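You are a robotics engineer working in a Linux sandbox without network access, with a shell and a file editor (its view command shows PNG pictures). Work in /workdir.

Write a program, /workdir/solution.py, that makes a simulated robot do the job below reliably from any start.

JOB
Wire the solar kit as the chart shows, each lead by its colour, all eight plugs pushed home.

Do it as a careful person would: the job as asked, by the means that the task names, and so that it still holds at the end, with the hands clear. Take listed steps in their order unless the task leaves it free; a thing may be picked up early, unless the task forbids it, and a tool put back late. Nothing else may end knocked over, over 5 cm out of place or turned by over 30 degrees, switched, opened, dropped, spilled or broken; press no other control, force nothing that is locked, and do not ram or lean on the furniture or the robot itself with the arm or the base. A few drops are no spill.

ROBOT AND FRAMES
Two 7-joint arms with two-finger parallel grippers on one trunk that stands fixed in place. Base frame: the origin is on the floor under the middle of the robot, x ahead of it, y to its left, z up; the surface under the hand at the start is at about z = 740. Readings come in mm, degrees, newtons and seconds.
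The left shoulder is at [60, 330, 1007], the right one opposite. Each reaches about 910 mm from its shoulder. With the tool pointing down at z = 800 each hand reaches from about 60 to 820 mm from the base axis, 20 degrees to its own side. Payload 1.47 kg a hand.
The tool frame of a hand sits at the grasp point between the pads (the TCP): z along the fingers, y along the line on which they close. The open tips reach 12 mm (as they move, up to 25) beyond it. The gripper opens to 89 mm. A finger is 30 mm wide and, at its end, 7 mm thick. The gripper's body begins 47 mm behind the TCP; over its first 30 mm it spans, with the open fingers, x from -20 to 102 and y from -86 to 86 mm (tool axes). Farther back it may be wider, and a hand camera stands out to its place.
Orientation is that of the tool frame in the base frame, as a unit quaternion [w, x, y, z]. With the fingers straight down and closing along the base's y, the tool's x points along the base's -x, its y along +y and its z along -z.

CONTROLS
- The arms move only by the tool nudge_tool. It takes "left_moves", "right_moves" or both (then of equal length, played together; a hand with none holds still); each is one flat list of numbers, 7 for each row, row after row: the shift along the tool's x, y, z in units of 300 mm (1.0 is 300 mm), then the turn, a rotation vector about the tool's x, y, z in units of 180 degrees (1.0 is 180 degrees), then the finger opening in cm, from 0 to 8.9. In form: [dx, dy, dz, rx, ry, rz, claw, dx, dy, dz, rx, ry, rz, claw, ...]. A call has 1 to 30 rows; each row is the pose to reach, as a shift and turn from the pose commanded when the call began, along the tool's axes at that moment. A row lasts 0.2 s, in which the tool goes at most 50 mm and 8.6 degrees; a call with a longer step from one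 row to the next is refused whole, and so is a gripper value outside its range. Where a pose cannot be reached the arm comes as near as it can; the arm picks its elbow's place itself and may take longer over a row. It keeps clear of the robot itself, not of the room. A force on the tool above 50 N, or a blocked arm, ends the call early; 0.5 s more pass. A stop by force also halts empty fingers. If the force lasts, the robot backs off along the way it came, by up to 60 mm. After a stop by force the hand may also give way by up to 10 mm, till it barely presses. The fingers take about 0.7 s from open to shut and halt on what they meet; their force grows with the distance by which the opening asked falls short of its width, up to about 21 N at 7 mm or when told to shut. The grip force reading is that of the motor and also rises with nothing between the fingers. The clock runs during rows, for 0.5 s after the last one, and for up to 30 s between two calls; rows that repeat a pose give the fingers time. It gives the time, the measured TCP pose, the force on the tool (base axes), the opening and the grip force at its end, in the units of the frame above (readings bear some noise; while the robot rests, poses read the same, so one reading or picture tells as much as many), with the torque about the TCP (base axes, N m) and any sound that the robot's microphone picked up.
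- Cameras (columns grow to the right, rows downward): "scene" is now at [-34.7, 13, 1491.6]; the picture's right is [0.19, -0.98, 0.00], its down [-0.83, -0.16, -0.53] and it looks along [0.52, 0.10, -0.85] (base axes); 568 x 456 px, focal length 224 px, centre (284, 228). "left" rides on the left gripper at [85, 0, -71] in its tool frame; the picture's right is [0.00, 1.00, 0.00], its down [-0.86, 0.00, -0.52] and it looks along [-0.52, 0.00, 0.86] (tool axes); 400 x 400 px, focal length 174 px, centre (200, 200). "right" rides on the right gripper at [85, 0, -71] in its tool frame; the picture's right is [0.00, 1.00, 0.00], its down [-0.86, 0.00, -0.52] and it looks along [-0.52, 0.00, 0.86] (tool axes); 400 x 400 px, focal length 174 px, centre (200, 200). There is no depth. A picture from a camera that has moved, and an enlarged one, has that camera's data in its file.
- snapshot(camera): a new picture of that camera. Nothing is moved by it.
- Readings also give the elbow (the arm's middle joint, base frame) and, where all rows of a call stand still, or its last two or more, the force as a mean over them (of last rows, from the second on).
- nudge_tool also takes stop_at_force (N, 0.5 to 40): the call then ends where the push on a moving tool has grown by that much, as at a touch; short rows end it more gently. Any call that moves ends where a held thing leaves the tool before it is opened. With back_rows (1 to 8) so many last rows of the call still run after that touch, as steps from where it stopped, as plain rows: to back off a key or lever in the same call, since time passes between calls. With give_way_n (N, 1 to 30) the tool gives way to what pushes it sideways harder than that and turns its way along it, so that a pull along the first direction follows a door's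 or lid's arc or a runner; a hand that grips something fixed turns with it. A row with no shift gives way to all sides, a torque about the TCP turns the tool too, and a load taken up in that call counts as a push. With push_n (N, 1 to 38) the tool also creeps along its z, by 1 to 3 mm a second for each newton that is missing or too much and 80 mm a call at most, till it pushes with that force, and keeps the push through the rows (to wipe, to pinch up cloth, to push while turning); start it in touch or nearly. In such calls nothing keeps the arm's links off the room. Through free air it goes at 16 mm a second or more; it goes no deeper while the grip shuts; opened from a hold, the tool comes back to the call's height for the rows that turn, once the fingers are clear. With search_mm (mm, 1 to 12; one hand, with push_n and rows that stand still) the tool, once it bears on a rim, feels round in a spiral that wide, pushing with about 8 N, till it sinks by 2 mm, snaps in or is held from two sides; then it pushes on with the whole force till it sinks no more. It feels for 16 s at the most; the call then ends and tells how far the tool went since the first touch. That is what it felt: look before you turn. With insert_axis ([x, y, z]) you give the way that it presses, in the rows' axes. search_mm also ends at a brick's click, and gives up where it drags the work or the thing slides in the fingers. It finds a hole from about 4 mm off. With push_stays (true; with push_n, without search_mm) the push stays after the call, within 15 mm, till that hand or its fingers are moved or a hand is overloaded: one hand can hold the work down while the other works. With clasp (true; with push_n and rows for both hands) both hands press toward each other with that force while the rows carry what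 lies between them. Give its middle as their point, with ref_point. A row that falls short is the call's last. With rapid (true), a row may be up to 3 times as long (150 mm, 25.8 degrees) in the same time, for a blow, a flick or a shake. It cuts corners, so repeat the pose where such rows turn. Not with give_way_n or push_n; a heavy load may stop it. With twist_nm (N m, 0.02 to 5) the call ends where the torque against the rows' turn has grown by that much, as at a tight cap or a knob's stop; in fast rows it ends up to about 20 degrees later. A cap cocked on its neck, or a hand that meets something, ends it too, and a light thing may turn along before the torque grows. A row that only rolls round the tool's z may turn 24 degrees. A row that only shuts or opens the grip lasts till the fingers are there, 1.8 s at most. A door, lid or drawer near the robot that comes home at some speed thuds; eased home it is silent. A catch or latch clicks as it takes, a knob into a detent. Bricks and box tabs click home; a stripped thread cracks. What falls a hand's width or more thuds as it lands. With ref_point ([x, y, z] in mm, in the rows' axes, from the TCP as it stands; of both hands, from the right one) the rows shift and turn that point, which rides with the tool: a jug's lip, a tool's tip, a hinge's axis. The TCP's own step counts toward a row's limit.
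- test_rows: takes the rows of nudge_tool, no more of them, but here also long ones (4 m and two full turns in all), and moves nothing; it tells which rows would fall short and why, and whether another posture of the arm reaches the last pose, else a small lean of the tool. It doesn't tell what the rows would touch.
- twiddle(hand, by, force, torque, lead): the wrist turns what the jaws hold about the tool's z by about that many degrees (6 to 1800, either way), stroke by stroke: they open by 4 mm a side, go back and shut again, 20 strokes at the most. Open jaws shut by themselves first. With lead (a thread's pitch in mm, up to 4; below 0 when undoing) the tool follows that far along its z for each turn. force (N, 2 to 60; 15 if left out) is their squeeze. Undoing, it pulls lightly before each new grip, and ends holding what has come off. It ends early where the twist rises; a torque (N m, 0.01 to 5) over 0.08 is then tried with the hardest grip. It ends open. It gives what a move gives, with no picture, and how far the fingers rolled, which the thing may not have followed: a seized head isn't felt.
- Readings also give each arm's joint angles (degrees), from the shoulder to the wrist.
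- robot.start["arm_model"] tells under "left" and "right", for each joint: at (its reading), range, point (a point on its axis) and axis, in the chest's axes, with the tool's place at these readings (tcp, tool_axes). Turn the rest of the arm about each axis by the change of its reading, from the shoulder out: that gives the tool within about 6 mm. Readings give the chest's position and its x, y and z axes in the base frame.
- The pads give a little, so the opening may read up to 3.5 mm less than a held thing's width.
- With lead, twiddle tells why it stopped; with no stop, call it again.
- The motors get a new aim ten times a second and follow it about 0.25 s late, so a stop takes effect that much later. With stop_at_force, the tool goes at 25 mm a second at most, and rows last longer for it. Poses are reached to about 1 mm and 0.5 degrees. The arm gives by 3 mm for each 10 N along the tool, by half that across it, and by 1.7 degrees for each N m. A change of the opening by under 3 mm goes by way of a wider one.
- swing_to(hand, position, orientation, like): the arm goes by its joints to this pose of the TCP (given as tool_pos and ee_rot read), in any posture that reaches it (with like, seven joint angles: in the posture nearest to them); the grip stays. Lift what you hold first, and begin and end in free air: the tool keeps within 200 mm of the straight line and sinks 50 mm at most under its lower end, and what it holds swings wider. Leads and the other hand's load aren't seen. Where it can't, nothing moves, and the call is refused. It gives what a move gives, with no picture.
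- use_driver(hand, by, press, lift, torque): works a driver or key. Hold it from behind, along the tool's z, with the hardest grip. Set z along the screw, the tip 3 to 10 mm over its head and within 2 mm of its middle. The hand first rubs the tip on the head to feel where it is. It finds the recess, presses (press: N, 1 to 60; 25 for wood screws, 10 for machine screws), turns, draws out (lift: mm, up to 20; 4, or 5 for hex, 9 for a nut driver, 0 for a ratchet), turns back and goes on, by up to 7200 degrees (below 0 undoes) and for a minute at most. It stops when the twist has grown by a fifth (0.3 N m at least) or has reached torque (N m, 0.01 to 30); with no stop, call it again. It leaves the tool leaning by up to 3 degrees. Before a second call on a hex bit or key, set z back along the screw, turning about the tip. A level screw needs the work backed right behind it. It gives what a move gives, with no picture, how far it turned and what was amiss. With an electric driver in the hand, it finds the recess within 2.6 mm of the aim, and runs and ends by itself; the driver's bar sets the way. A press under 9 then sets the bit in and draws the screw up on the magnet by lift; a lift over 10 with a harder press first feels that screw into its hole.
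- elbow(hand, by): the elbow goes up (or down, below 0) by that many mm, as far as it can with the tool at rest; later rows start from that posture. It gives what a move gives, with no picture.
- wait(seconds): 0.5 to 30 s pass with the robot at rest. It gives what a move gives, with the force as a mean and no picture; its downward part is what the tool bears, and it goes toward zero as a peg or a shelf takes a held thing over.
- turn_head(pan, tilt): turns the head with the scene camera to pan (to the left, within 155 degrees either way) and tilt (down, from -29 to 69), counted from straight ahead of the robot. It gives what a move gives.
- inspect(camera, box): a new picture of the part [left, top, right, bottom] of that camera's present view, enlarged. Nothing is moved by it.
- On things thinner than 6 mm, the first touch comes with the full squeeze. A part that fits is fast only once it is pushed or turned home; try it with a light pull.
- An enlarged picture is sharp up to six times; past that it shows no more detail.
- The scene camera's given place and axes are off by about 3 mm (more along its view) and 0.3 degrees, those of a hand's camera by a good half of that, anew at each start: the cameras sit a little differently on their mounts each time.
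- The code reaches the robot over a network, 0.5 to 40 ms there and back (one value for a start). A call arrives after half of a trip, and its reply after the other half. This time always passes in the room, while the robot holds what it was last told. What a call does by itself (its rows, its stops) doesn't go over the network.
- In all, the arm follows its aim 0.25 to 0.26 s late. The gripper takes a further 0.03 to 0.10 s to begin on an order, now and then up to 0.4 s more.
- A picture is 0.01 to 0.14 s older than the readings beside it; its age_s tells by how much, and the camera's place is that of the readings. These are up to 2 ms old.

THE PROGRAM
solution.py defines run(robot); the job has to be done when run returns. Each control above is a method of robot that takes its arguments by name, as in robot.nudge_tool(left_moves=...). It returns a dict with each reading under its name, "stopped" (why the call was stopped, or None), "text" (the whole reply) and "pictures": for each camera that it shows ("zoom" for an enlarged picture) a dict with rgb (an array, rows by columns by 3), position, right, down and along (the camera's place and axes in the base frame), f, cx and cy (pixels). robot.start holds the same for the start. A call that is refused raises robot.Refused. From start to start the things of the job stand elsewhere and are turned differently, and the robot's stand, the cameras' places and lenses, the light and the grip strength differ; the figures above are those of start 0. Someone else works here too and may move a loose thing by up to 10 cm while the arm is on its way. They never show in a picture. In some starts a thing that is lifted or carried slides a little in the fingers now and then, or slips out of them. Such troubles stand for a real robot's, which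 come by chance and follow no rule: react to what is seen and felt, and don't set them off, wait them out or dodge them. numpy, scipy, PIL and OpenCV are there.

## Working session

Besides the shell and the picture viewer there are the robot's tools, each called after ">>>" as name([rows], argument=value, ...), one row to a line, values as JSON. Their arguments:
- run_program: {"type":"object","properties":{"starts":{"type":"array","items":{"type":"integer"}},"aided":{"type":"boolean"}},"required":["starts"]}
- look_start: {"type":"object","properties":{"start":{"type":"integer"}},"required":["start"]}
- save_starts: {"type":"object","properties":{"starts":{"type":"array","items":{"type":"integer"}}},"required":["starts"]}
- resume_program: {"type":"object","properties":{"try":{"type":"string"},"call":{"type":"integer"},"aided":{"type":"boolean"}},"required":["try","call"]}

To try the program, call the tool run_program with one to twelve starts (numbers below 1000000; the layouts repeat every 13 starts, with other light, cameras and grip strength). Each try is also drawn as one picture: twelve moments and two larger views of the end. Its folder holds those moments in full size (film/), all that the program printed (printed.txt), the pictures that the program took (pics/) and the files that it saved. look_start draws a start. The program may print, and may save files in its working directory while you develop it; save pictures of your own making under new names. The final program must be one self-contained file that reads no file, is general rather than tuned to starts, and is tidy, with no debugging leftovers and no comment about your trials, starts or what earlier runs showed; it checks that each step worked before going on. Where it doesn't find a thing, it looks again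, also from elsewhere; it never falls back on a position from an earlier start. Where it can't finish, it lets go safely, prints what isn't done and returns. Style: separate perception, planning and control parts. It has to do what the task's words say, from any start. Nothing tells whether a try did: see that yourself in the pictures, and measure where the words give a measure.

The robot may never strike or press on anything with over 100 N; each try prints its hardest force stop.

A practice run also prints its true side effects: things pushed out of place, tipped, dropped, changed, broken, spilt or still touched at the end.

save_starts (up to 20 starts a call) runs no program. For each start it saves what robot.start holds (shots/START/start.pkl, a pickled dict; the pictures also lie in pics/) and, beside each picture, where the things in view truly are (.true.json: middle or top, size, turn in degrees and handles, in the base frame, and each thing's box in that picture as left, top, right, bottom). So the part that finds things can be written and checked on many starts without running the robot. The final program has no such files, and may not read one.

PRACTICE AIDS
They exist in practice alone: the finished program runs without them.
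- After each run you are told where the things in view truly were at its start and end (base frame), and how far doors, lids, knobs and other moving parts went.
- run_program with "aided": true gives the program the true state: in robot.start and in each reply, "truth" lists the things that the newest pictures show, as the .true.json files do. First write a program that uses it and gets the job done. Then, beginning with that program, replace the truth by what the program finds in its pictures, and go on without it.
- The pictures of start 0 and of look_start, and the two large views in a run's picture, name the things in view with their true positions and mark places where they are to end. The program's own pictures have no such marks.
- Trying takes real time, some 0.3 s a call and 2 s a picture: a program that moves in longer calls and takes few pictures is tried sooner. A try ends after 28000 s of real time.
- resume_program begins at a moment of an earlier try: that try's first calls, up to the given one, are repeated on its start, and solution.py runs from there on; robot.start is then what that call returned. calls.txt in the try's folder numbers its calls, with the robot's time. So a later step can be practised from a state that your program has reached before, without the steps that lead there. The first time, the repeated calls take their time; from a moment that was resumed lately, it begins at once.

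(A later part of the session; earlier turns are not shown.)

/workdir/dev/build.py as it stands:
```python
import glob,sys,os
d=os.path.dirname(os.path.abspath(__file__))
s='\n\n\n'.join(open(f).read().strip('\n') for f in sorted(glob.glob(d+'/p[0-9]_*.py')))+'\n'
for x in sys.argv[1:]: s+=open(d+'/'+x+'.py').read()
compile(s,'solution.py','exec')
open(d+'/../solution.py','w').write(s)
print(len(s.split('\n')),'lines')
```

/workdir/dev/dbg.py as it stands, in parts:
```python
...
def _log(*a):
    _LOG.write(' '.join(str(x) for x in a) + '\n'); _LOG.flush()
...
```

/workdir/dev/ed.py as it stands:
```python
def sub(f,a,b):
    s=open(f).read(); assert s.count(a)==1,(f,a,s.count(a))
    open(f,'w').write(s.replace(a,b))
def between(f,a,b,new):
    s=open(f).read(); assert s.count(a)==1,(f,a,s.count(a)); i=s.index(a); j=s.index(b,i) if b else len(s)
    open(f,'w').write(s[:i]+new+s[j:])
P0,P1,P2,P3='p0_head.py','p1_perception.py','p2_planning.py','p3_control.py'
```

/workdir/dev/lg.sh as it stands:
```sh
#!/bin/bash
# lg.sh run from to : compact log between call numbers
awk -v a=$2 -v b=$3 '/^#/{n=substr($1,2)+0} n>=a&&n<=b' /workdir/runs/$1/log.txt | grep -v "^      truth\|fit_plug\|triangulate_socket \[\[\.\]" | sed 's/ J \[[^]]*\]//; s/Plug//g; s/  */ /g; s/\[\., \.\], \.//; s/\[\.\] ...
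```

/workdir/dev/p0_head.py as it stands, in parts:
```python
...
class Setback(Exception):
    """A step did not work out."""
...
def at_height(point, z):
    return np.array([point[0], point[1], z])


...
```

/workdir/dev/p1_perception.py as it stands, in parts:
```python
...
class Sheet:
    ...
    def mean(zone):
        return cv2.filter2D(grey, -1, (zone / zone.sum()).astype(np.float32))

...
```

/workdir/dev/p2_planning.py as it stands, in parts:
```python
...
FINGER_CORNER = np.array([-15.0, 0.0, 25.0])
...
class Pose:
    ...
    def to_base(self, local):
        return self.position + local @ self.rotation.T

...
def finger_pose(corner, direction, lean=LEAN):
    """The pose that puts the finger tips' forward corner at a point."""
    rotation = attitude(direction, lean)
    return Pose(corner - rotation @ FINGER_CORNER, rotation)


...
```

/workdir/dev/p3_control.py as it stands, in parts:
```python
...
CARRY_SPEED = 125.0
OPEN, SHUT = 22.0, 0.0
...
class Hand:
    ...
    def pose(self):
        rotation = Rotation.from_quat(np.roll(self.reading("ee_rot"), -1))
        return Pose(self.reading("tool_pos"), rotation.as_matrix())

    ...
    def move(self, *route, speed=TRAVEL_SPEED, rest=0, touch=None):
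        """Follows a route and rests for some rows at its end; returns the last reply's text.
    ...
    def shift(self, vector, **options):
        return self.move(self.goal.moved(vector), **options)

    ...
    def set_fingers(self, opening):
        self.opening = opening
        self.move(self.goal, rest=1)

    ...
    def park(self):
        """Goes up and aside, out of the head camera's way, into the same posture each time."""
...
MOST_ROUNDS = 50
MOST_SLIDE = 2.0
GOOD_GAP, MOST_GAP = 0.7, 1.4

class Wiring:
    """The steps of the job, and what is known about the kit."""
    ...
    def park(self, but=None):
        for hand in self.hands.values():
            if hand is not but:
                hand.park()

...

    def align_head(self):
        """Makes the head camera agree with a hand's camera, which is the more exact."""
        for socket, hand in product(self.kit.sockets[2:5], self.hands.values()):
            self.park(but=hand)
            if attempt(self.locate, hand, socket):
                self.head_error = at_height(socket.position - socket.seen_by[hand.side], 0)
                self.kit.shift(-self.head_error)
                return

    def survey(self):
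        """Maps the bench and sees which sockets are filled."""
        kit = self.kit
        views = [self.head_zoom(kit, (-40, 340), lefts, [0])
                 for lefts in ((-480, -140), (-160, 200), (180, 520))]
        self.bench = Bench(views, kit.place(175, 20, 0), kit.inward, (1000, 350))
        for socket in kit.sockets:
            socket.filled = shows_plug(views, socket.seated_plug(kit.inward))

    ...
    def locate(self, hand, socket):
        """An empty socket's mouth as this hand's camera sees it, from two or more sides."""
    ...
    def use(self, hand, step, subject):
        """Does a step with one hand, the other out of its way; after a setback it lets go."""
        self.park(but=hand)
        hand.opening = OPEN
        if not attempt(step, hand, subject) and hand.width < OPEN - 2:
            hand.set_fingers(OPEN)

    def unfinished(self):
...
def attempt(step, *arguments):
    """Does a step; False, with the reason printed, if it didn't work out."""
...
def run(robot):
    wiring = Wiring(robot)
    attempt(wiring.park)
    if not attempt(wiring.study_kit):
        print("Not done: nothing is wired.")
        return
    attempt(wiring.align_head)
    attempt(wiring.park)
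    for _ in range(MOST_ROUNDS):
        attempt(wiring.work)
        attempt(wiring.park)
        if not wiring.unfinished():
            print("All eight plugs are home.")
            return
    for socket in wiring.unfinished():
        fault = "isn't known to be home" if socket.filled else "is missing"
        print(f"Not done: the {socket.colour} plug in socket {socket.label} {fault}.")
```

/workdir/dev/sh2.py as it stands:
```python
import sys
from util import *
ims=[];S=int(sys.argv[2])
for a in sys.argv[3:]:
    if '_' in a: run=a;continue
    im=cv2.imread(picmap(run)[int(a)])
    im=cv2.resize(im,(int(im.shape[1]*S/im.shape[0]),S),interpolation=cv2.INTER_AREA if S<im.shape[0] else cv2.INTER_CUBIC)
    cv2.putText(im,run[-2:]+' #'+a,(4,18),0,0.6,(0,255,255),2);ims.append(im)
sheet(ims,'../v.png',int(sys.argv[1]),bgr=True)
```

```bash
cd /workdir/dev; ./lg.sh 015_start137410 205 232 200; echo ....; ./lg.sh 015_start62871 296 316 200; echo ....;  ./lg.sh 015_start544344 335 358 200
```

```text
#205 test right every row is in reach
>> plug_in [., right, Task((blue [339.9 12.8 746. ] yaw -15.0 pitch 0.0) -> C)]
#206 nudge r t245.8 n10 [ 484.1 -188.5 864.2] F [-0.2 0.5 0.7] w 22.0 0.0 
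#207 inspect right
#208 nudge r t247.5 n6 [ 481.9 -289.3 864.2] F [-0.3 0. 0.7] w 22.0 0.1 
#209 inspect right
 = triangulate_socket [[., .], [ 538.4 -237. 778. ], [ 1. 0. -0.]] -> [ 536.7 -231.4 782.3]
#210 nudge r t250.1 n10 [317.8 -38.2 831.3] F [-0.3 -0.1 -0.2] w 22.0 0.1 
#211 inspect right
 = measure_lying_plug [(blue [346.9 15.8 746. ] yaw -15.0 pitch 0.0), [.]] -> (blue [345.8 14.4 745.9] yaw -19.0 pitch 0.3)
#212 nudge r t252.1 n6 [338.2 17. 788. ] F [-1.1 0.5 0.1] w 22.0 0.0 
#213 inspect right
 = measure_lying_plug [(blue [346.9 15.8 746. ] yaw -15.0 pitch 0.0), [., .]] -> (blue [345.8 14.4 746.1] yaw -18.8 pitch 0.2)
#214 nudge r t254.2 n1 [336.1 16.9 772.2] F [0. 0.5 0.1] w 22.0 0.0 
#215 nudge r t255.1 n2 [336.2 18.6 768.4] F [ 0.1 -0.2 0.8] w 22.0 0.0 
#216 nudge r t256.0 n2 [335.3 17.3 768.4] F [ 0.3 -0.6 0.4] w 22.0 0.1 
#217 nudge r t256.9 n2 [334.5 17.3 770. ] F [-0.4 -0.4 -0.3] w 22.0 0.0 
#218 nudge r t258.0 n2 [334.5 17.7 770.5] F [0.5 1. 1.1] w 12.1 24.7 
#219 nudge r t273.6 n19 [ 479. -234. 815.] F [ 0.4 -0.2 0. ] w 12.1 24.8 
#220 inspect right
 = measure_held_plug [(blue [ 490.6 -233.5 790.6] yaw 0.3 pitch -0.0), .] -> None
>> put_down [., right, Pose([ 428. -208. 769.1])]
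#221 nudge r t275.5 n6 [ 427.4 -210.2 784. ] F [-0.5 0.7 -0.6] w 12.1 25.1 
#222 nudge r t276.6 n1 [ 427.8 -210. 771.4] F [-0.8 1. 0.1] w 12.1 24.5 
!! plug_in the blue plug has slid in the fingers
#223 nudge r t277.7 n2 [ 427.7 -210.1 771.4] F [ 0.6 -0.8 -0.2] w 21.4 0.1 
#224 nudge r t280.5 n9 [ 329.2 -399.7 1018.8] F [-0.2 -0.8 -0.2] w 21.4 0.0 
>> work [.]
#225 inspect scene
#226 inspect scene
#227 inspect scene
 filled 1 2 3 A B
 = order PANEL:0.5 SOLAR:0.4 C:0.2
#228 test right every row is in reach
>> plug_in [., right, Task((blue [ 436.3 -217. 746. ] yaw -37.5 pitch 0.0) -> C)]
#229 nudge r t283.8 n10 [ 394. -258. 832.2] F [-0.1 -0.2 0.2] w 21.4 0.0 
#230 inspect right
 = measure_lying_plug [(blue [ 441.3 -214. 746. ] yaw -37.5 pitch 0.0), [.]] -> (blue [ 439.4 -212.5 746. ] yaw -36.9 pitch 0.1)
#231 nudge r t286.0 n7 [ 431.3 -208.7 788. ] F [ 0.7 0. -0.5] w 21.4 0.2 
#232 inspect right
 = measure_lying_plug [(blue [ 441.3 -214. 746. ] yaw -37.5 pitch 0.0), [., .]] -> (blue [ 439.1 -212.5 746.3] yaw -36.8 pitch 0.2)
....
#296 nudge r t358.8 n6 [ 479.6 -140.2 861.4] F [-0.4 0.6 -0.6] w 21.6 0.2 
#297 inspect right
 = triangulate_socket [[., .], [537. -91. 777.7], [ 1. -0. 0.]] -> [533. -91.8 783.9]
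#298 nudge r t361.4 n10 [ 361.2 -287.5 833.5] F [-0.3 0.1 -0.4] w 21.6 0.1 
#299 inspect right
 = measure_lying_plug [(orange [ 411.9 -257.6 746. ] yaw -45.0 pitch 0.0), [.]] -> (orange [ 410.2 -256.2 745.6] yaw -42.8 pitch 1.3)
#300 nudge r t363.5 n6 [ 401.1 -250. 787.5] F [-0.1 1. 0.7] w 21.6 0.1 
#301 inspect right
 = measure_lying_plug [(orange [ 411.9 -257.6 746. ] yaw -45.0 pitch 0.0), [., .]] -> (orange [ 407.6 -255.2 748. ] yaw -42.1 pitch -0.1)
#302 nudge r t365.5 n1 [ 399.1 -248.3 771.5] F [0.4 0. 1.1] w 21.6 0.0 
#303 nudge r t366.4 n2 [ 400.3 -246.9 769.7] F [ 0.1 0.2 -0.4] w 21.6 0.1 
#304 nudge r t367.3 n2 [ 400.2 -248.1 768.6] F [ 0.1 -0.1 0.7] w 21.6 0.1 
#305 nudge r t368.6 n2 [ 400.2 -248.1 768.6] F [-0.4 0.3 0.3] w 12.2 28.2 
#306 nudge r t379.6 n14 [475.5 -91.5 812.5] F [0.6 0.6 0.4] w 12.2 28.0 
#307 inspect right
 = measure_held_plug [(orange [485.7 -91.7 791.9] yaw -0.0 pitch -0.1), .] -> None
>> put_down [., right, Pose([426.7 -70.6 769.1])]
#308 nudge r t381.4 n6 [426.2 -71.1 783.4] F [0.5 0.2 1. ] w 12.2 27.8 
#309 nudge r t382.5 n1 [425.5 -70. 770.7] F [0.7 0.3 0.3] w 12.2 28.0 
!! plug_in the orange plug has slid in the fingers
#310 nudge r t383.6 n2 [425.5 -70.1 770.8] F [-0.6 0.3 -0.6] w 21.9 0.1 
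#311 nudge r t386.6 n12 [ 329.5 -400.5 1019.3] F [ 0.5 -0.5 0.2] w 21.9 0.0 
>> work [.]
#312 inspect scene
#313 inspect scene
#314 inspect scene
 filled PANEL SOLAR 1 2 3 B C
 = order A:0.5
#315 test right every row is in reach
>> plug_in [., right, Task((orange [437. -70.6 746. ] yaw 0.0 pitch 0.0) -> A)]
#316 nudge r t390.9 n14 [424.9 -15.6 833.2] F [-0.6 -0.2 -0.2] w 21.9 0.0 
....
#335 test left every row is in reach
>> plug_in [., left, Task((red [411.4 112.2 746. ] yaw 7.5 pitch 0.0) -> SOLAR)]
#336 nudge l t422.9 n10 [483.6 209.6 861.2] F [ 0.3 -0.1 -0.4] w 21.5 0.0 
#337 inspect left
#338 nudge l t424.7 n6 [484.1 108.7 862.4] F [-0.7 -0.5 0.6] w 21.5 0.0 
#339 inspect left
 = triangulate_socket [[., .], [541.5 158.7 778.6], [ 1. -0. 0.]] -> [541.3 157.9 777.9]
#340 nudge l t426.8 n7 [391.2 167.3 833.8] F [ 1.1 -0.6 0.4] w 21.5 0.0 
#341 inspect left
 = measure_lying_plug [(red [412.4 113.2 746. ] yaw 7.5 pitch 0.0), [.]] -> (red [410. 113.5 746.4] yaw 2.6 pitch -1.6)
#342 nudge l t428.9 n6 [398.9 114. 789.7] F [-0.5 1.1 0. ] w 21.5 0.1 
#343 inspect left
 = measure_lying_plug [(red [412.4 113.2 746. ] yaw 7.5 pitch 0.0), [., .]] -> (red [414.3 112.2 741.6] yaw 3.7 pitch -0.2)
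#344 nudge l t430.9 n1 [403.9 111.7 771.6] F [ 0.3 -0.2 0.5] w 21.5 0.0 
#345 nudge l t431.9 n2 [404.3 110.6 768.7] F [-0.3 -0.7 -0.3] w 21.5 0.1 
#346 nudge l t432.8 n2 [404. 111.6 769.9] F [-0.2 -0.4 -0.9] w 21.5 0.0 
#347 nudge l t433.7 n2 [404.3 111.7 768.3] F [0.1 0.2 0.8] w 21.9 0.5 
#348 nudge l t435.0 n2 [404.2 111.6 768.4] F [0.4 0.1 0.1] w 12.1 27.7 
#349 nudge l t442.8 n11 [484.4 157.7 814.3] F [-0.1 -0.3 -0.4] w 12.1 27.7 
#350 inspect left
 = measure_held_plug [(red [494.7 157.7 787.6] yaw 0.2 pitch 0.3), .] -> None
>> put_down [., left, Pose([431.2 158.1 769.1])]
#351 nudge l t444.8 n6 [431.1 159.1 784.2] F [-0.5 -1.1 -0.2] w 12.1 27.5 
#352 nudge l t445.8 n1 [431.3 159.1 772. ] F [-0.4 0.6 0.4] w 12.1 27.8 
!! plug_in the red plug has slid in the fingers
#353 nudge l t446.9 n2 [431.3 158.2 771.9] F [-0.3 -0.1 -0.8] w 21.6 0.1 
#354 nudge l t450.2 n11 [ 328.4 431.4 1017.6] F [0.2 0.3 1.1] w 21.6 0.0 
>> work [.]
#355 inspect scene
#356 inspect scene
#357 inspect scene
 filled PANEL 1 2 3 A B C
 = order SOLAR:0.1
 = no room (red [437.5 162.1 746. ] yaw 22.5 pitch 0.0)
#358 test left every row is in reach
>> make_room [., left, Task((red [437.5 162.1 746. ] yaw 22.5 pitch 0.0) -> SOLAR)]
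```

```bash
cd /workdir/dev; python sh2.py 3 600 015_start137410 213 220 232 015_start62871 301 307 319 015_start544344 343 350 357 && echo ok; cat util.py | head -40
```

```text
ok
import json,cv2,numpy as np,glob
def load(p):
    p=p.replace('.png','').replace('.json','')
    d=json.load(open(p+'.json'))
    d={k:(np.array(v,float) if isinstance(v,list) else v) for k,v in d.items()}
    d['rgb']=cv2.imread(p+'.png')[:,:,::-1].copy()
    return d
def ray(c,u,v):
    d=c['along']+(u-c['cx'])/c['f']*c['right']+(v-c['cy'])/c['f']*c['down']
    return d/np.linalg.norm(d)
def onz(c,u,v,z):
    d=ray(c,u,v); return c['position']+d*(z-c['position'][2])/d[2]
def onx(c,u,v,x):
    d=ray(c,u,v); return c['position']+d*(x-c['position'][0])/d[0]
def proj(c,p):
    q=np.asarray(p,float)-c['position']; z=q@c['along']
    return np.stack([c['cx']+c['f']*(q@c['right'])/z,c['cy']+c['f']*(q@c['down'])/z],-1)
def tri(obs):
    A=np.zeros((3,3));b=np.zeros(3)
    for c,u,v in obs:
        d=ray(c,u,v);M=np.eye(3)-np.outer(d,d);A+=M;b+=M@c['position']
    p=np.linalg.solve(A,b)
    return p,[np.linalg.norm(np.cross(p-c['position'],ray(c,u,v))) for c,u,v in obs]
def sheet(ims,out,cols=4,size=None,bgr=False):
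    ims=[cv2.imread(i) if isinstance(i,str) else (i if bgr else i[:,:,::-1]) for i in ims]
    if size: ims=[cv2.resize(i,(int(i.shape[1]*size/i.shape[0]),size),interpolation=cv2.INTER_AREA) for i in ims]
    H=max(i.shape[0] for i in ims);W=max(i.shape[1] for i in ims)
    rows=-(-len(ims)//cols)
    g=np.zeros((rows*H,cols*W,3),np.uint8)
    for k,i in enumerate(ims):
        r,c=divmod(k,cols); g[r*H:r*H+i.shape[0],c*W:c*W+i.shape[1]]=i
    cv2.imwrite(out,g)
def picmap(run):
    import re
    ns=[int(m) for m in re.findall(r'^#(\d+) (?:inspect|snapshot)',open(f'/workdir/runs/{run}/log.txt').read(),re.M)]
    fs=sorted([f for f in glob.glob(f'/workdir/runs/{run}/pics/*.png') if '/000_' not in f],key=lambda f:int(f.split('/')[-1].split('_')[0]))
    return dict(zip(ns,fs))
```

View /workdir/v.png

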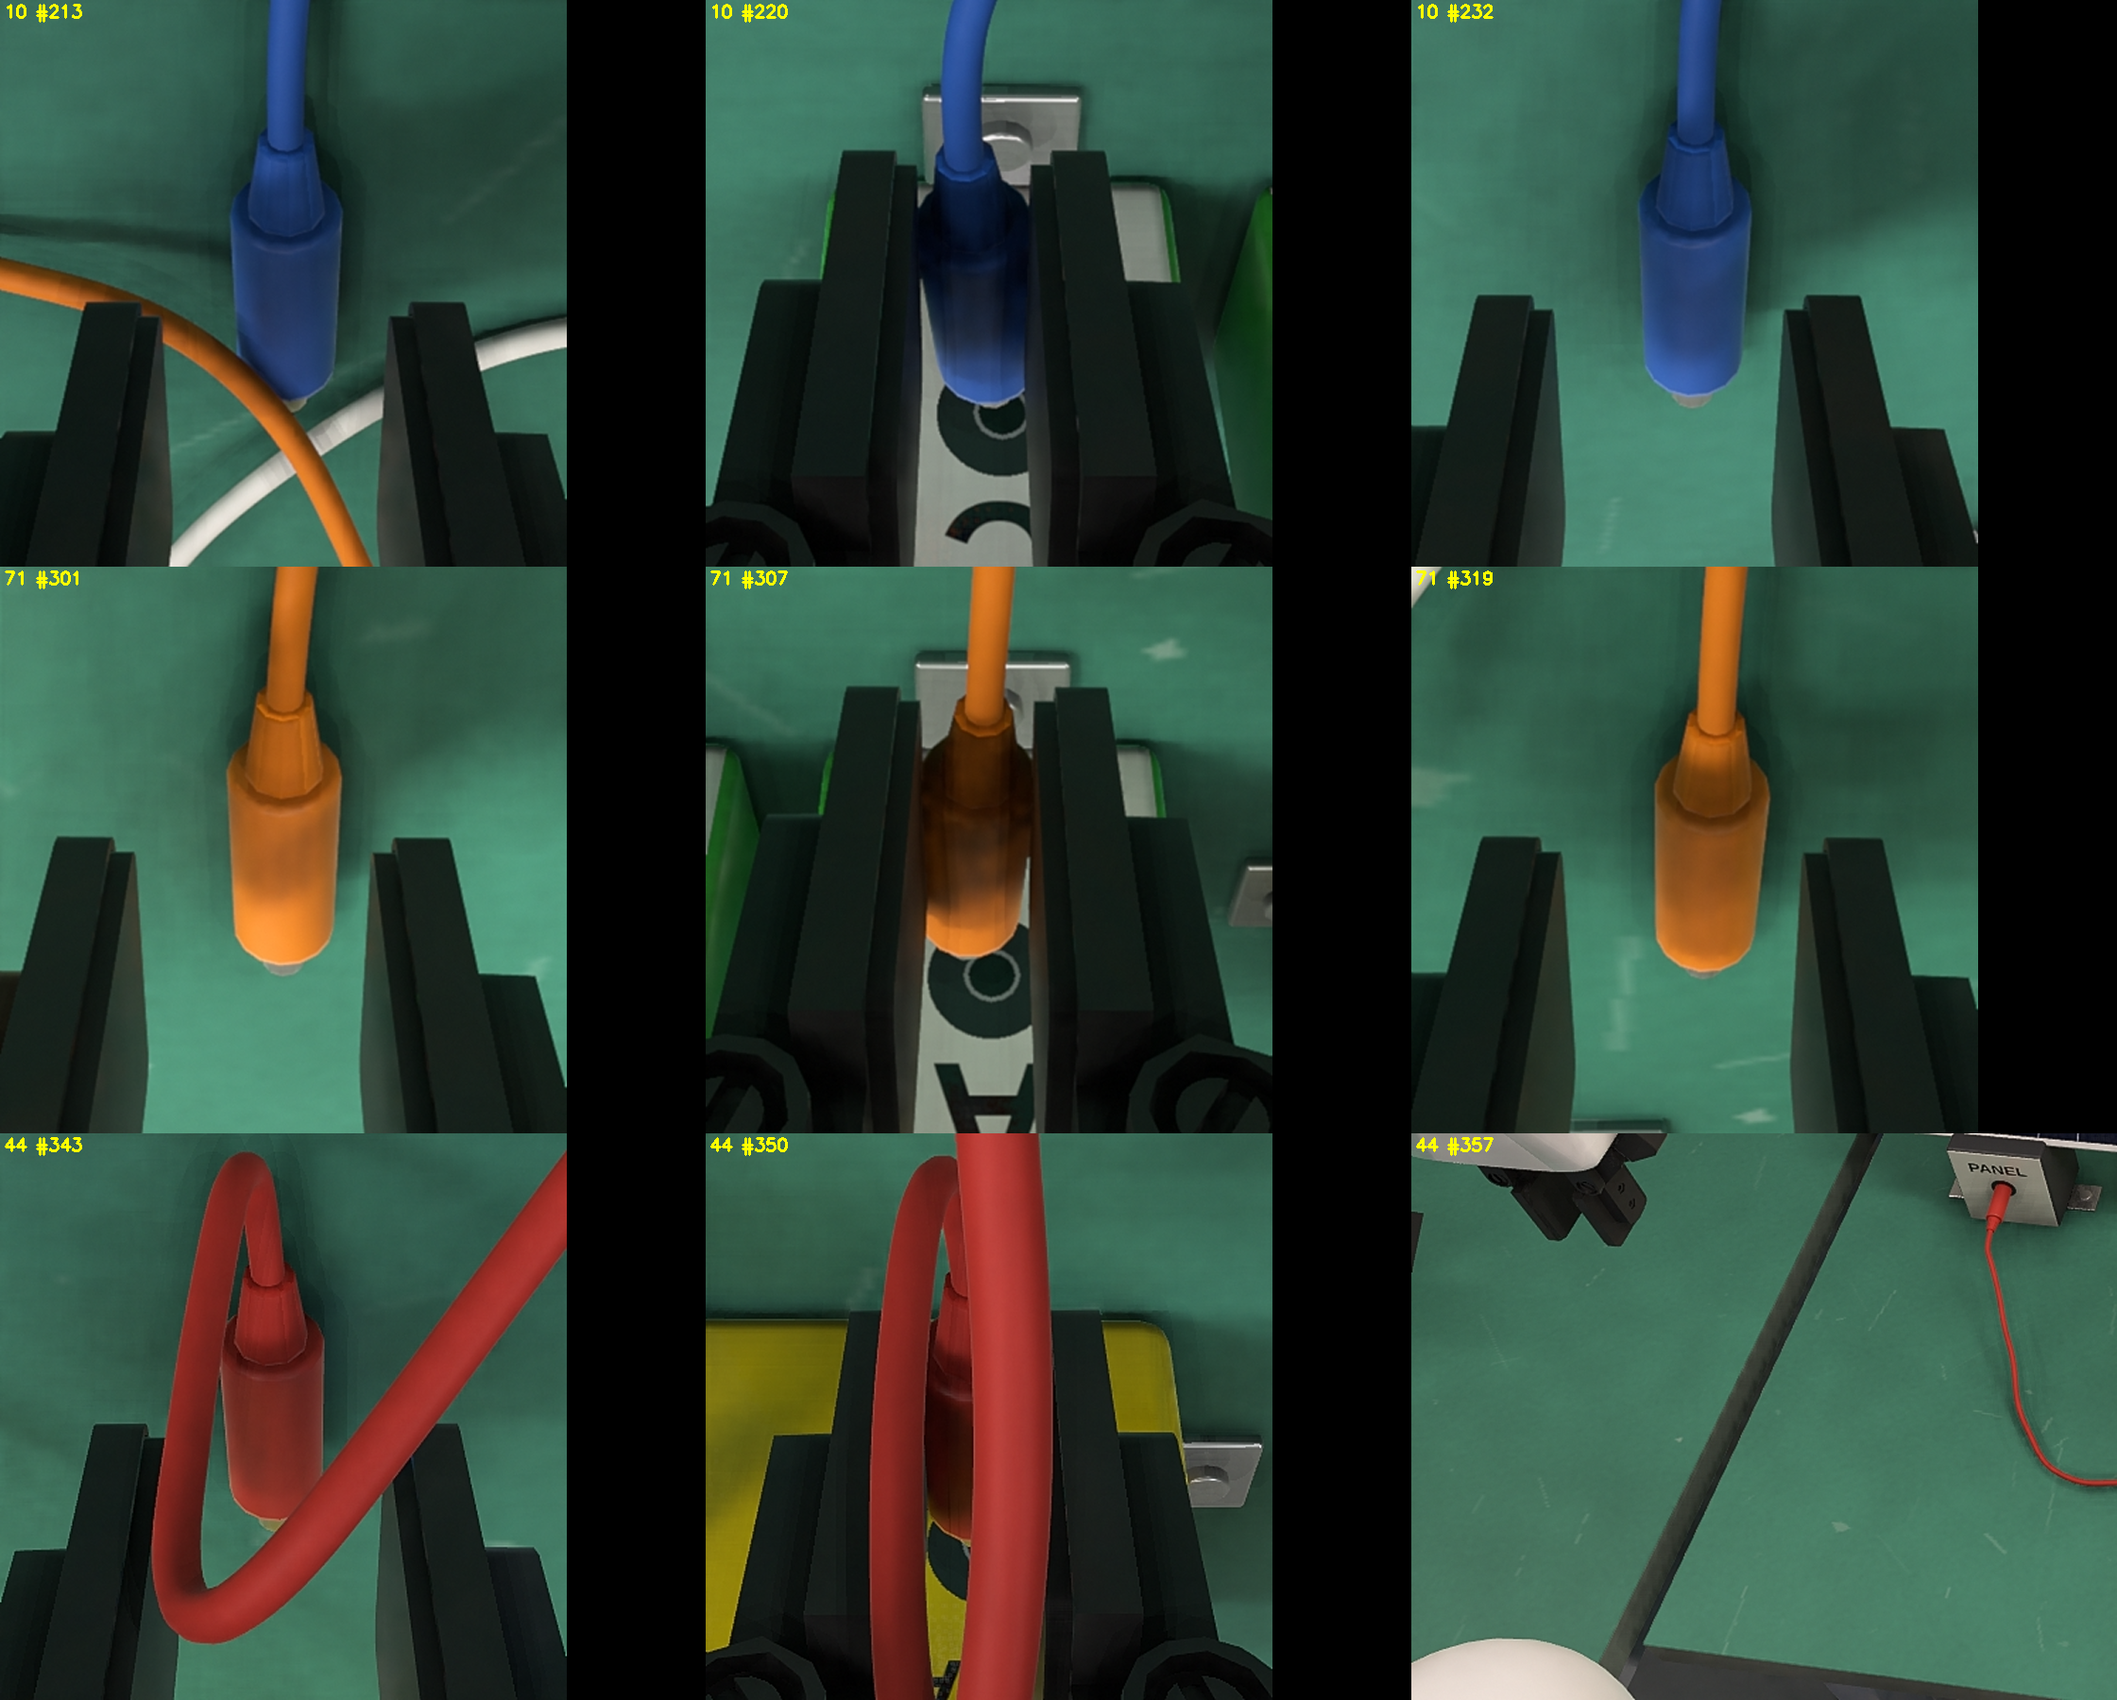

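```bash
cd /workdir/dev; mkdir -p old/v015; cp p*.py old/v015/; cat ed.py; cat > e1.py <<'E'
from ed import *
between(P3,'    def align_head(self):','    def survey(self):','''    def align_cameras(self):
        """Makes the hands' cameras agree with touch, and the head camera with them."""
        sockets = self.kit.sockets
        for hand in self.hands.values():
            for socket in sockets[2:5]:
                if self.use(hand, self.align_hand, socket):
                    break
        errors = [socket.position - seen for socket in sockets for seen in socket.seen_by.values()]
        if errors:
            self.head_error = at_height(np.mean(errors, axis=0), 0)
            self.kit.shift(-self.head_error)

    def align_hand(self, hand, socket):
        """Touches a socket lightly, to learn how much too far ahead a hand's camera sees things."""
        inward, mouth = self.kit.inward, self.locate(hand, socket)
        before = finger_pose(mouth - 12 * inward, inward)
        hand.opening = SHUT
        hand.move(before, speed=CARRY_SPEED, rest=1)
        with suppress(Setback):
            hand.shift(24 * inward, speed=4, touch=3)
        error = (mouth - hand.pose.to_base(FINGER_CORNER)) @ inward
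        hand.move(before, speed=CARRY_SPEED)
        if abs(error) > MOST_CAMERA_ERROR:
            raise Setback(f"socket {socket.label} isn't felt where it is seen")
        hand.camera_eye -= error * inward @ before.rotation
        socket.seen_by = {**socket.seen_by, hand.side: mouth - error * inward}

''')
sub(P3,'''        socket.seen_by = {**socket.seen_by, hand.side: mouth - error * inward}
''','''        socket.seen_by[hand.side] = mouth - error * inward
''')
sub(P3,'MOST_SLIDE = 2.0\nGOOD_GAP, MOST_GAP = 0.7, 1.4','MOST_CAMERA_ERROR = 9.0\nMOST_SLIDE = 2.0\nGOOD_GAP, MOST_GAP = 0.5, 1.2')
sub(P3,'''        """Does a step with one hand, the other out of its way; after a setback it lets go."""
        self.park(but=hand)
        hand.opening = OPEN
        if not attempt(step, hand, subject) and hand.width < OPEN - 2:
            hand.set_fingers(OPEN)
''','''        """Attempts a step with one hand, the other out of its way; after a setback it lets go."""
        self.park(but=hand)
        hand.opening = OPEN
        worked = attempt(step, hand, subject)
        if not worked and hand.width < OPEN - 2:
            hand.set_fingers(OPEN)
        return worked
''')
sub(P3,'attempt(wiring.align_head)','attempt(wiring.align_cameras)')
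E
python e1.py; grep -n "camera_eye\|\.eye" p3_control.py
```

```text
def sub(f,a,b):
    s=open(f).read(); assert s.count(a)==1,(f,a,s.count(a))
    open(f,'w').write(s.replace(a,b))
def between(f,a,b,new):
    s=open(f).read(); assert s.count(a)==1,(f,a,s.count(a)); i=s.index(a); j=s.index(b,i) if b else len(s)
    open(f,'w').write(s[:i]+new+s[j:])
P0,P1,P2,P3='p0_head.py','p1_perception.py','p2_planning.py','p3_control.py'
55:        self.camera_eye = self.pose.to_tool(self.camera.eye)
76:        self.camera.eye = self.pose.to_base(self.camera_eye)
233:        view.eye = view.eye - self.head_error
281:        hand.camera_eye -= error * inward @ before.rotation
```

```bash
cd /workdir/dev; cat > only_cal.py <<'E'

MOST_ROUNDS = 0
_ah = Wiring.align_hand
def _ah2(self, hand, socket):
    e = hand.camera_eye.copy(); _ah(self, hand, socket)
    _log('CAL', hand.side, socket.label, socket.seen_by[hand.side], 'corr', hand.camera_eye - e)
Wiring.align_hand = _ah2
E
python build.py dbg only_cal
```

```text
1683 lines
```

>>> run_program(starts=[826593,62871,635967,633642])

```text
start 826593: the program ran to its end; ended at 41 s after 24 calls; force stops 0; side effects: none; picture: runs/016_start826593/film.png
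truly, at the start (base frame, mm): red lead middle [418.0, 349.0, 743.0]; red plug middle [519.0, 438.0, 746.0], turned -69.0 degrees; red plug middle [547.0, 347.0, 746.0], turned -70.0 degrees; white lead middle [466.0, 269.0, 743.0]; white plug middle [598.0, 280.0, 746.0], turned -108.0 degrees; white plug middle [568.0, 184.0, 746.0], turned -108.0 degrees; blue lead middle [452.0, -17.0, 742.0]; blue plug middle [576.0, 28.0, 746.0], turned -92.0 degrees; blue plug middle [572.0, -72.0, 746.0], turned -92.0 degrees; orange lead middle [378.0, -79.0, 743.0]; orange plug middle [498.0, -22.0, 746.0], turned -87.0 degrees; orange plug middle [503.0, -122.0, 746.0], turned -87.0 degrees
truly, at the end (base frame, mm): red lead middle [418.0, 349.0, 743.0]; red plug middle [519.0, 438.0, 746.0], turned -69.0 degrees; red plug middle [547.0, 347.0, 746.0], turned -70.0 degrees; white lead middle [466.0, 269.0, 743.0]; white plug middle [598.0, 280.0, 746.0], turned -108.0 degrees; white plug middle [568.0, 184.0, 746.0], turned -108.0 degrees; blue lead middle [452.0, -17.0, 742.0]; blue plug middle [576.0, 28.0, 746.0], turned -92.0 degrees; blue plug middle [572.0, -72.0, 746.0], turned -92.0 degrees; orange lead middle [378.0, -79.0, 743.0]; orange plug middle [498.0, -22.0, 746.0], turned -87.0 degrees; orange plug middle [503.0, -122.0, 746.0], turned -87.0 degrees; lantern cell middle [433.0, -480.0, 769.0], turned -90.0 degrees; lantern cell middle [433.0, -525.0, 769.0], turned -90.0 degrees; lantern cell middle [433.0, -570.0, 769.0], turned -90.0 degrees; lamp tower middle [563.0, -490.0, 760.0], turned -90.0 degrees
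Not done: the red plug in socket PANEL is missing.
Not done: the red plug in socket SOLAR is missing.
Not done: the white plug in socket 1 is missing.
Not done: the blue plug in socket 2 is missing.
Not done: the orange plug in socket 3 is missing.
Not done: the orange plug in socket A is missing.
Not done: the white plug in socket B is missing.
Not done: the blue plug in socket C is missing.
clock 40.7

start 62871: the program ran to its end; ended at 39 s after 24 calls; force stops 0; side effects: none; picture: runs/016_start62871/film.png
truly, at the start (base frame, mm): red lead middle [283.0, 289.0, 742.0]; red plug middle [387.0, 371.0, 746.0], turned -74.0 degrees; red plug middle [415.0, 275.0, 746.0], turned -74.0 degrees; white lead middle [283.0, 37.0, 743.0]; white plug middle [413.0, 69.0, 746.0], turned -91.0 degrees; white plug middle [395.0, -30.0, 746.0], turned -97.0 degrees; blue lead middle [283.0, 50.0, 744.0]; blue plug middle [404.0, 117.0, 746.0], turned -83.0 degrees; blue plug middle [402.0, 22.0, 746.0], turned -82.0 degrees; orange lead middle [279.0, -290.0, 742.0]; orange plug middle [349.0, -178.0, 746.0], turned -54.0 degrees; orange plug middle [408.0, -260.0, 746.0], turned -54.0 degrees
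truly, at the end (base frame, mm): red lead middle [283.0, 289.0, 742.0]; red plug middle [387.0, 371.0, 746.0], turned -74.0 degrees; red plug middle [415.0, 275.0, 746.0], turned -74.0 degrees; white lead middle [283.0, 37.0, 743.0]; white plug middle [413.0, 69.0, 746.0], turned -91.0 degrees; white plug middle [395.0, -30.0, 746.0], turned -97.0 degrees; blue lead middle [283.0, 50.0, 744.0]; blue plug middle [404.0, 117.0, 746.0], turned -83.0 degrees; blue plug middle [402.0, 22.0, 746.0], turned -82.0 degrees; orange lead middle [279.0, -290.0, 742.0]; orange plug middle [349.0, -178.0, 746.0], turned -54.0 degrees; orange plug middle [408.0, -260.0, 746.0], turned -54.0 degrees; lantern cell middle [333.0, -530.0, 769.0], turned -90.0 degrees; lantern cell middle [333.0, -575.0, 769.0], turned -90.0 degrees; lamp tower middle [463.0, -540.0, 760.0], turned -90.0 degrees; lantern cell middle [333.0, -620.0, 769.0], turned -90.0 degrees
Not done: the red plug in socket PANEL is missing.
Not done: the red plug in socket SOLAR is missing.
Not done: the white plug in socket 1 is missing.
Not done: the blue plug in socket 2 is missing.
Not done: the orange plug in socket 3 is missing.
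Not done: the orange plug in socket A is missing.
Not done: the white plug in socket B is missing.
Not done: the blue plug in socket C is missing.
clock 38.9

start 635967: the program ran to its end; ended at 35 s after 24 calls; force stops 0; side effects: none; picture: runs/016_start635967/film.png
truly, at the start (base frame, mm): red lead middle [456.0, 180.0, 742.0]; red plug middle [572.0, 245.0, 746.0], turned -83.0 degrees; red plug middle [584.0, 145.0, 746.0], turned -83.0 degrees; white lead middle [450.0, 58.0, 742.0]; white plug middle [581.0, 77.0, 746.0], turned -104.0 degrees; white plug middle [557.0, -20.0, 746.0], turned -104.0 degrees; blue lead middle [451.0, -10.0, 743.0]; blue plug middle [577.0, 30.0, 746.0], turned -94.0 degrees; blue plug middle [570.0, -69.0, 746.0], turned -94.0 degrees; orange lead middle [372.0, -130.0, 742.0]; orange plug middle [504.0, -119.0, 746.0], turned -108.0 degrees; orange plug middle [474.0, -215.0, 746.0], turned -108.0 degrees
truly, at the end (base frame, mm): red lead middle [456.0, 180.0, 742.0]; red plug middle [572.0, 245.0, 746.0], turned -83.0 degrees; red plug middle [584.0, 145.0, 746.0], turned -83.0 degrees; white lead middle [450.0, 58.0, 742.0]; white plug middle [581.0, 77.0, 746.0], turned -104.0 degrees; white plug middle [557.0, -20.0, 746.0], turned -104.0 degrees; blue lead middle [451.0, -10.0, 743.0]; blue plug middle [577.0, 30.0, 746.0], turned -94.0 degrees; blue plug middle [570.0, -69.0, 746.0], turned -94.0 degrees; orange lead middle [372.0, -130.0, 742.0]; orange plug middle [504.0, -119.0, 746.0], turned -108.0 degrees; orange plug middle [474.0, -215.0, 746.0], turned -108.0 degrees; lantern cell middle [433.0, -530.0, 769.0], turned -90.0 degrees; lantern cell middle [433.0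, -575.0, 769.0], turned -90.0 degrees; lantern cell middle [433.0, -620.0, 769.0], turned -90.0 degrees; lamp tower middle [563.0, -540.0, 760.0], turned -90.0 degrees
Not done: the red plug in socket PANEL is missing.
Not done: the red plug in socket SOLAR is missing.
Not done: the white plug in socket 1 is missing.
Not done: the blue plug in socket 2 is missing.
Not done: the orange plug in socket 3 is missing.
Not done: the orange plug in socket A is missing.
Not done: the white plug in socket B is missing.
Not done: the blue plug in socket C is missing.
clock 34.6

start 633642: the program ran to its end; ended at 36 s after 24 calls; force stops 0; side effects: none; picture: runs/016_start633642/film.png
truly, at the start (base frame, mm): red lead middle [314.0, 326.0, 742.0]; red plug middle [426.0, 397.0, 746.0], turned -80.0 degrees; red plug middle [444.0, 298.0, 746.0], turned -80.0 degrees; white lead middle [337.0, 201.0, 742.0]; white plug middle [464.0, 239.0, 746.0], turned -95.0 degrees; white plug middle [454.0, 140.0, 746.0], turned -95.0 degrees; blue lead middle [367.0, 30.0, 742.0]; blue plug middle [492.0, 75.0, 746.0], turned -92.0 degrees; blue plug middle [488.0, -25.0, 746.0], turned -92.0 degrees; orange lead middle [281.0, -275.0, 742.0]; orange plug middle [367.0, -174.0, 746.0], turned -63.0 degrees; orange plug middle [413.0, -264.0, 746.0], turned -63.0 degrees
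truly, at the end (base frame, mm): red lead middle [314.0, 326.0, 742.0]; red plug middle [426.0, 397.0, 746.0], turned -80.0 degrees; red plug middle [444.0, 298.0, 746.0], turned -80.0 degrees; white lead middle [337.0, 201.0, 742.0]; white plug middle [464.0, 239.0, 746.0], turned -95.0 degrees; white plug middle [454.0, 140.0, 746.0], turned -95.0 degrees; blue lead middle [367.0, 30.0, 742.0]; blue plug middle [492.0, 75.0, 746.0], turned -92.0 degrees; blue plug middle [488.0, -25.0, 746.0], turned -92.0 degrees; orange lead middle [281.0, -275.0, 742.0]; orange plug middle [367.0, -174.0, 746.0], turned -63.0 degrees; orange plug middle [413.0, -264.0, 746.0], turned -63.0 degrees; lantern cell middle [333.0, -530.0, 769.0], turned -90.0 degrees; lantern cell middle [333.0, -575.0, 769.0], turned -90.0 degrees; lamp tower middle [463.0, -540.0, 760.0], turned -90.0 degrees; lantern cell middle [333.0, -620.0, 769.0], turned -90.0 degrees
Not done: the red plug in socket PANEL is missing.
Not done: the red plug in socket SOLAR is missing.
Not done: the white plug in socket 1 is missing.
Not done: the blue plug in socket 2 is missing.
Not done: the orange plug in socket 3 is missing.
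Not done: the orange plug in socket A is missing.
Not done: the white plug in socket B is missing.
Not done: the blue plug in socket C is missing.
clock 36.0
```

```bash
cd /workdir/dev; grep -h CAL ../runs/016_*/log.txt; ./lg.sh 016_start826593 7 24 260
```

```text
CAL left 1 [538.2 109.7 780.8] corr [-1.1  0.   0.3]
CAL right 1 [538.3 108.2 784.1] corr [-5.   0.   1.4]
CAL left 1 [538.  110.7 781.6] corr [ 1.2  0.  -0.3]
CAL right 1 [538.2 110.2 778.6] corr [ 4.2  0.  -1.2]
CAL left 1 [638.2 108.3 779.3] corr [ 5.4  0.  -1.5]
CAL right 1 [638.2 111.1 781.9] corr [ 2.   0.  -0.6]
CAL left 1 [638.1 159.7 785. ] corr [-5.4  0.   1.5]
CAL right 1 [638.1 159.7 781.6] corr [-3.4  0.   1. ]
#7 inspect scene
#8 nudge l t9.0 n12 [583.3 208.1 863. ] F [ 0.6 -0.5 0.2] w 22.0 0.1 
#9 inspect left
#10 nudge l t10.8 n6 [583.8 107.9 863.3] F [ 0.7 -0.8 0.2] w 22.0 0.1 
#11 inspect left
 = triangulate_socket [[., .], [641.3 156.8 778.4], [ 1. 0. -0.]] -> [632.5 159.7 785. ]
#12 nudge l t12.3 n5 [598. 161.3 804.5] F [0.8 0.3 0.4] w 0.0 18.5 
#13 nudge l t18.3 n30 [616.8 160.7 804.9] F [-0.8 -0.4 0. ] w 0.0 18.5 stopped in row 27 (left hand): the force on the tool changed by as much as was asked; the commanded pose now lies on the row's line, as far along as the tool got ["stopped in row 27 (left h
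#14 nudge l t19.2 n1 [598.6 159.5 804.9] F [ 0.2 -0.2 -0.1] w 0.0 18.8 
CAL left 1 [638.1 159.7 785. ] corr [-5.4 0. 1.5]
#15 nudge l t21.9 n11 [ 329.7 429.7 1017.4] F [-0.3 0.8 0.9] w 21.9 0.0 
#16 nudge r t26.2 n19 [585.1 206.7 862.3] F [ 0.2 -0.4 0.1] w 21.3 0.0 
#17 inspect right
#18 nudge r t28.0 n6 [585.2 106.9 861.9] F [-0.5 0.2 -0.5] w 21.3 0.0 
#19 inspect right
 = triangulate_socket [[., .], [641.3 156.8 778.4], [ 1. 0. -0.]] -> [634.6 159.7 781.6]
#20 nudge r t29.5 n5 [602.2 158.6 800.2] F [ 0.3 -0.8 -0.4] w 0.0 18.7 
#21 nudge r t34.3 n30 [616.8 159. 800.9] F [ 0.6 -0.5 -0.7] w 0.0 18.7 stopped in row 21 (right hand): the force on the tool changed by as much as was asked; the commanded pose now lies on the row's line, as far along as the tool got ["stopped in row 21 (right
#22 nudge r t35.0 n1 [602.4 157.8 799.7] F [ 0.5 0. -0.4] w 0.0 18.3 
CAL right 1 [638.1 159.7 781.6] corr [-3.4 0. 1. ]
#23 nudge r t39.6 n17 [ 329.6 -399.8 1020. ] F [ 0.2 0.2 -0.5] w 22.0 0.1 
```

```bash
cd /workdir/dev; ./lg.sh 015_start544344 402 470 190 | cut -c1-190
```

```text
#402 nudge l t503.6 n2 [516.7 160. 805.6] F [-13.7 1.6 0.7] w 12.0 27.8 
 = push_in [left, (red [-1.9 -2. 28.7] yaw -179.2 pitch 17.0), [541.3 157.9 777.9], [ 1. -0. 0.]] -> True
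#403 nudge l t504.9 n4 [516.6 160.1 805.5] F [-3.5 -1.5 2.4] w 12.0 27.7 
#404 nudge l t506.4 n2 [516.6 160.1 805.6] F [0. 0.2 0.8] w 21.7 0.0 
#405 nudge l t510.4 n10 [ 330.6 429.6 1019. ] F [0.7 0. 0.3] w 21.7 0.1 
>> work [.]
#406 inspect scene
#407 inspect scene
#408 inspect scene
 filled PANEL SOLAR 1 2 3 A B C
>> secure [., left, Socket(PANEL [541.6 330.4 778.7] {'left': array([541.1, 328. , 778.3])})]
#409 nudge l t514.1 n10 [485.6 334.1 839.2] F [-0.8 1.2 0.3] w 21.7 0.1 
#410 inspect left
 = measure_plugged_plug [(red [525.1 328. 778.3] yaw -0.0 pitch 0.0), .] -> [(red [525.5 327.2 778.3] yaw 2.3 pitch -0.8), 1.088]
#411 nudge l t515.1 n2 [490.8 328. 812.7] F [-0.2 -0.3 0.4] w 21.7 0.0 
#412 nudge l t516.3 n1 [487.6 325.4 793.7] F [-1. -0.3 -0.5] w 21.7 0.0 
#413 nudge l t517.3 n2 [491.2 325.9 792.9] F [ 0. 0.2 -0.1] w 21.7 0.0 
#414 nudge l t518.2 n2 [489.1 325.6 793. ] F [ 0.3 0. -0.6] w 21.7 0.0 
#415 nudge l t519.1 n2 [489.2 325.7 791.8] F [0.5 0.7 0.2] w 21.7 0.0 
#416 nudge l t520.5 n2 [489.2 325.9 791.7] F [-0.3 0. 0.5] w 7.8 27.9 
#417 nudge l t521.4 n2 [489.2 325.9 791.5] F [-4.5 0.2 1.5] w 7.8 27.6 
#418 nudge l t522.3 n2 [489.2 325.8 791.6] F [-6.6 1.6 1.2] w 7.8 28.0 
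#419 nudge l t523.2 n2 [489.5 325.6 791.4] F [-10.6 1.1 1.6] w 7.8 27.5 
#420 nudge l t524.2 n2 [489.6 325.5 791.1] F [-14.4 2.4 0.2] w 7.8 27.9 
#421 nudge l t525.1 n2 [489.7 325.4 791.4] F [-18.3 2. -0.6] w 7.8 27.6 
 = push_in [left, (red [-31.3 -0.4 22.9] yaw -179.6 pitch 16.6), [542.6 327.9 778.1], [ 1. -0. 0.]] -> False
#422 nudge l t526.4 n4 [489.6 325.8 792. ] F [-2.3 -0.2 -0.3] w 7.8 27.6 
#423 nudge l t527.5 n2 [490. 327.2 791.2] F [ 0.3 0.8 -0.1] w 22.1 0.1 
#424 nudge l t529.3 n6 [485.6 331.2 839. ] F [-0.5 0.6 0.1] w 22.1 0.1 
#425 inspect left
 = measure_plugged_plug [(red [525.1 328. 778.3] yaw -0.0 pitch 0.0), .] -> [(red [525.9 326.9 778.4] yaw 3.5 pitch -0.7), 0.785]
>> secure [., left, Socket(SOLAR [541.5 158.7 778.6] {'left': array([541.3, 157.9, 777.9])})]
#426 nudge l t531.5 n8 [482.7 155.7 837.2] F [-0.7 0.1 0.3] w 22.1 0.1 
#427 inspect left
 = measure_plugged_plug [(red [525.3 157.9 777.9] yaw -0.0 pitch 0.0), .] -> [(red [526.8 157.9 778. ] yaw -0.0 pitch -0.5), 0.002]
>> secure [., left, Socket(1 [541.4 108.1 778.7] {'left': array([541.4, 108.1, 778.1])})]
#428 nudge l t533.3 n6 [484.4 108.5 838.4] F [-0.2 -0.1 -0.4] w 22.1 0.0 
#429 inspect left
 = measure_plugged_plug [(white [525.4 108.1 778.1] yaw -0.0 pitch 0.0), .] -> [(white [527. 107.8 777.3] yaw 0.7 pitch 1.5), -0.098]
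>> secure [., left, Socket(2 [541.4 57.6 778.6] {'left': array([541.4, 57.8, 777.9])})]
#430 nudge l t535.1 n6 [486.2 58.7 837.6] F [0.2 0.4 0.5] w 22.1 0.2 
#431 inspect left
 = measure_plugged_plug [(blue [525.4 57.8 777.9] yaw -0.0 pitch 0.0), .] -> [(blue [526.2 57.9 777.1] yaw 0.9 pitch 2.0), 0.721]
#432 nudge l t536.1 n2 [492.4 59.3 809.1] F [ 0.3 0. -0.5] w 22.1 0.1 
#433 nudge l t537.3 n1 [489.9 57.8 794.4] F [ 0.3 -0.7 -0.3] w 22.1 0.0 
#434 nudge l t538.2 n2 [490.9 56.1 789.9] F [ 1.1 0.9 -0.6] w 22.1 0.0 
#435 nudge l t539.2 n2 [490.7 58.1 790.8] F [-0.8 -0.4 0.4] w 22.1 0.1 
#436 nudge l t540.1 n2 [489.7 57. 790.8] F [-0.7 0.4 0.1] w 22.1 0.0 
#437 nudge l t541.4 n2 [489.8 57.2 790. ] F [0. 0.6 0.5] w 7.7 27.7 
#438 nudge l t542.4 n2 [489.8 57. 790.2] F [-2.4 1.9 0.4] w 7.7 28.2 
#439 nudge l t543.3 n2 [489.8 57.2 790.3] F [-4.4 0.8 -0.2] w 7.7 27.9 
#440 nudge l t544.2 n2 [489.8 57. 790.1] F [-6.9 1.5 1.3] w 7.7 28.0 
#441 nudge l t545.1 n2 [489.9 56.7 790. ] F [-8.7 3.2 1.3] w 7.7 28.0 
#442 nudge l t546.1 n2 [489.9 56.8 790. ] F [-11. 2.1 1.2] w 7.7 27.7 
#443 nudge l t547.0 n2 [490.1 56.2 789.8] F [-15.8 6.4 2.4] w 7.7 27.9 
#444 nudge l t547.9 n2 [490.1 56.2 789.9] F [-17.6 3.8 0.8] w 7.7 27.6 
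#445 nudge l t548.9 n2 [490.2 56.3 790.1] F [-19.5 4. 0.4] w 7.7 27.6 
 = push_in [left, (blue [-31.6 -0.1 22.3] yaw -179.7 pitch 13.7), [542.9 58.1 777.7], [ 1. -0. 0.]] -> False
#446 nudge l t550.4 n5 [490. 57. 790.4] F [-4. 0.9 1.3] w 7.7 28.4 
#447 nudge l t551.5 n2 [491.2 57. 790.5] F [-0.4 1. -0.7] w 22.0 0.0 
#448 nudge l t553.2 n6 [487. 60.3 838.7] F [-0.1 -0.3 -0.1] w 22.0 0.1 
#449 inspect left
 = measure_plugged_plug [(blue [525.4 57.8 777.9] yaw -0.0 pitch 0.0), .] -> [(blue [526.5 56.6 777.7] yaw 3.6 pitch 0.7), 0.495]
#450 nudge l t556.8 n11 [ 327.3 430. 1021.4] F [-0.3 0.3 0.6] w 22.0 0.0 
#451 swing l t557.9 n0 [ 330.7 430.1 1019.8] F [ 0.7 -0.1 0.2] w 22.0 0.0 
>> secure [., right, Socket(3 [541.3 7. 778.6] {'right': array([539.6, 10.2, 782. ])})]
#452 nudge r t562.3 n15 [484.3 5.6 839. ] F [0.5 0.7 0. ] w 21.6 0.0 
#453 inspect right
 = measure_plugged_plug [(orange [523.6 10.3 782. ] yaw -0.0 pitch 0.0), .] -> [(orange [525.2 10.4 782.1] yaw 0.1 pitch -0.2), -0.097]
>> secure [., right, Socket(A [541.2 -94.1 778.5] {'right': array([539.9, -89.6, 781.5])})]
#454 nudge r t564.3 n7 [484.1 -95.4 836.8] F [-0.4 -0.2 -0.7] w 21.6 0.1 
#455 inspect right
 = measure_plugged_plug [(orange [523.9 -89.6 781.5] yaw -0.0 pitch 0.0), .] -> [(orange [525.4 -89.6 781.2] yaw 0.1 pitch 0.9), -0.006]
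>> secure [., right, Socket(B [ 541.2 -164.9 778.5] {'right': array([ 540.4, -159.7, 781.3])})]
#456 nudge r t566.1 n6 [ 484.4 -165.7 836.6] F [-0.3 0. 0.2] w 21.6 0.0 
#457 inspect right
 = measure_plugged_plug [(white [ 524.4 -159.7 781.3] yaw -0.0 pitch 0.0), .] -> [(white [ 525.9 -159.6 782.1] yaw 0.3 pitch -2.7), 0.017]
>> secure [., right, Socket(C [ 541.1 -235.7 778.5] {'right': array([ 539.8, -229.7, 781.5])})]
#458 nudge r t568.7 n6 [ 484.4 -237.3 836.9] F [ 0.2 -0.5 -0.2] w 21.6 0.0 
#459 inspect right
 = measure_plugged_plug [(blue [ 523.8 -229.7 781.5] yaw -0.0 pitch 0.0), .] -> [(blue [ 525. -229.2 781.9] yaw -1.7 pitch -0.1), 0.321]
#460 nudge r t570.7 n7 [ 328.9 -400.2 1021.5] F [-0.6 -0.1 -0.2] w 21.6 0.1 
```

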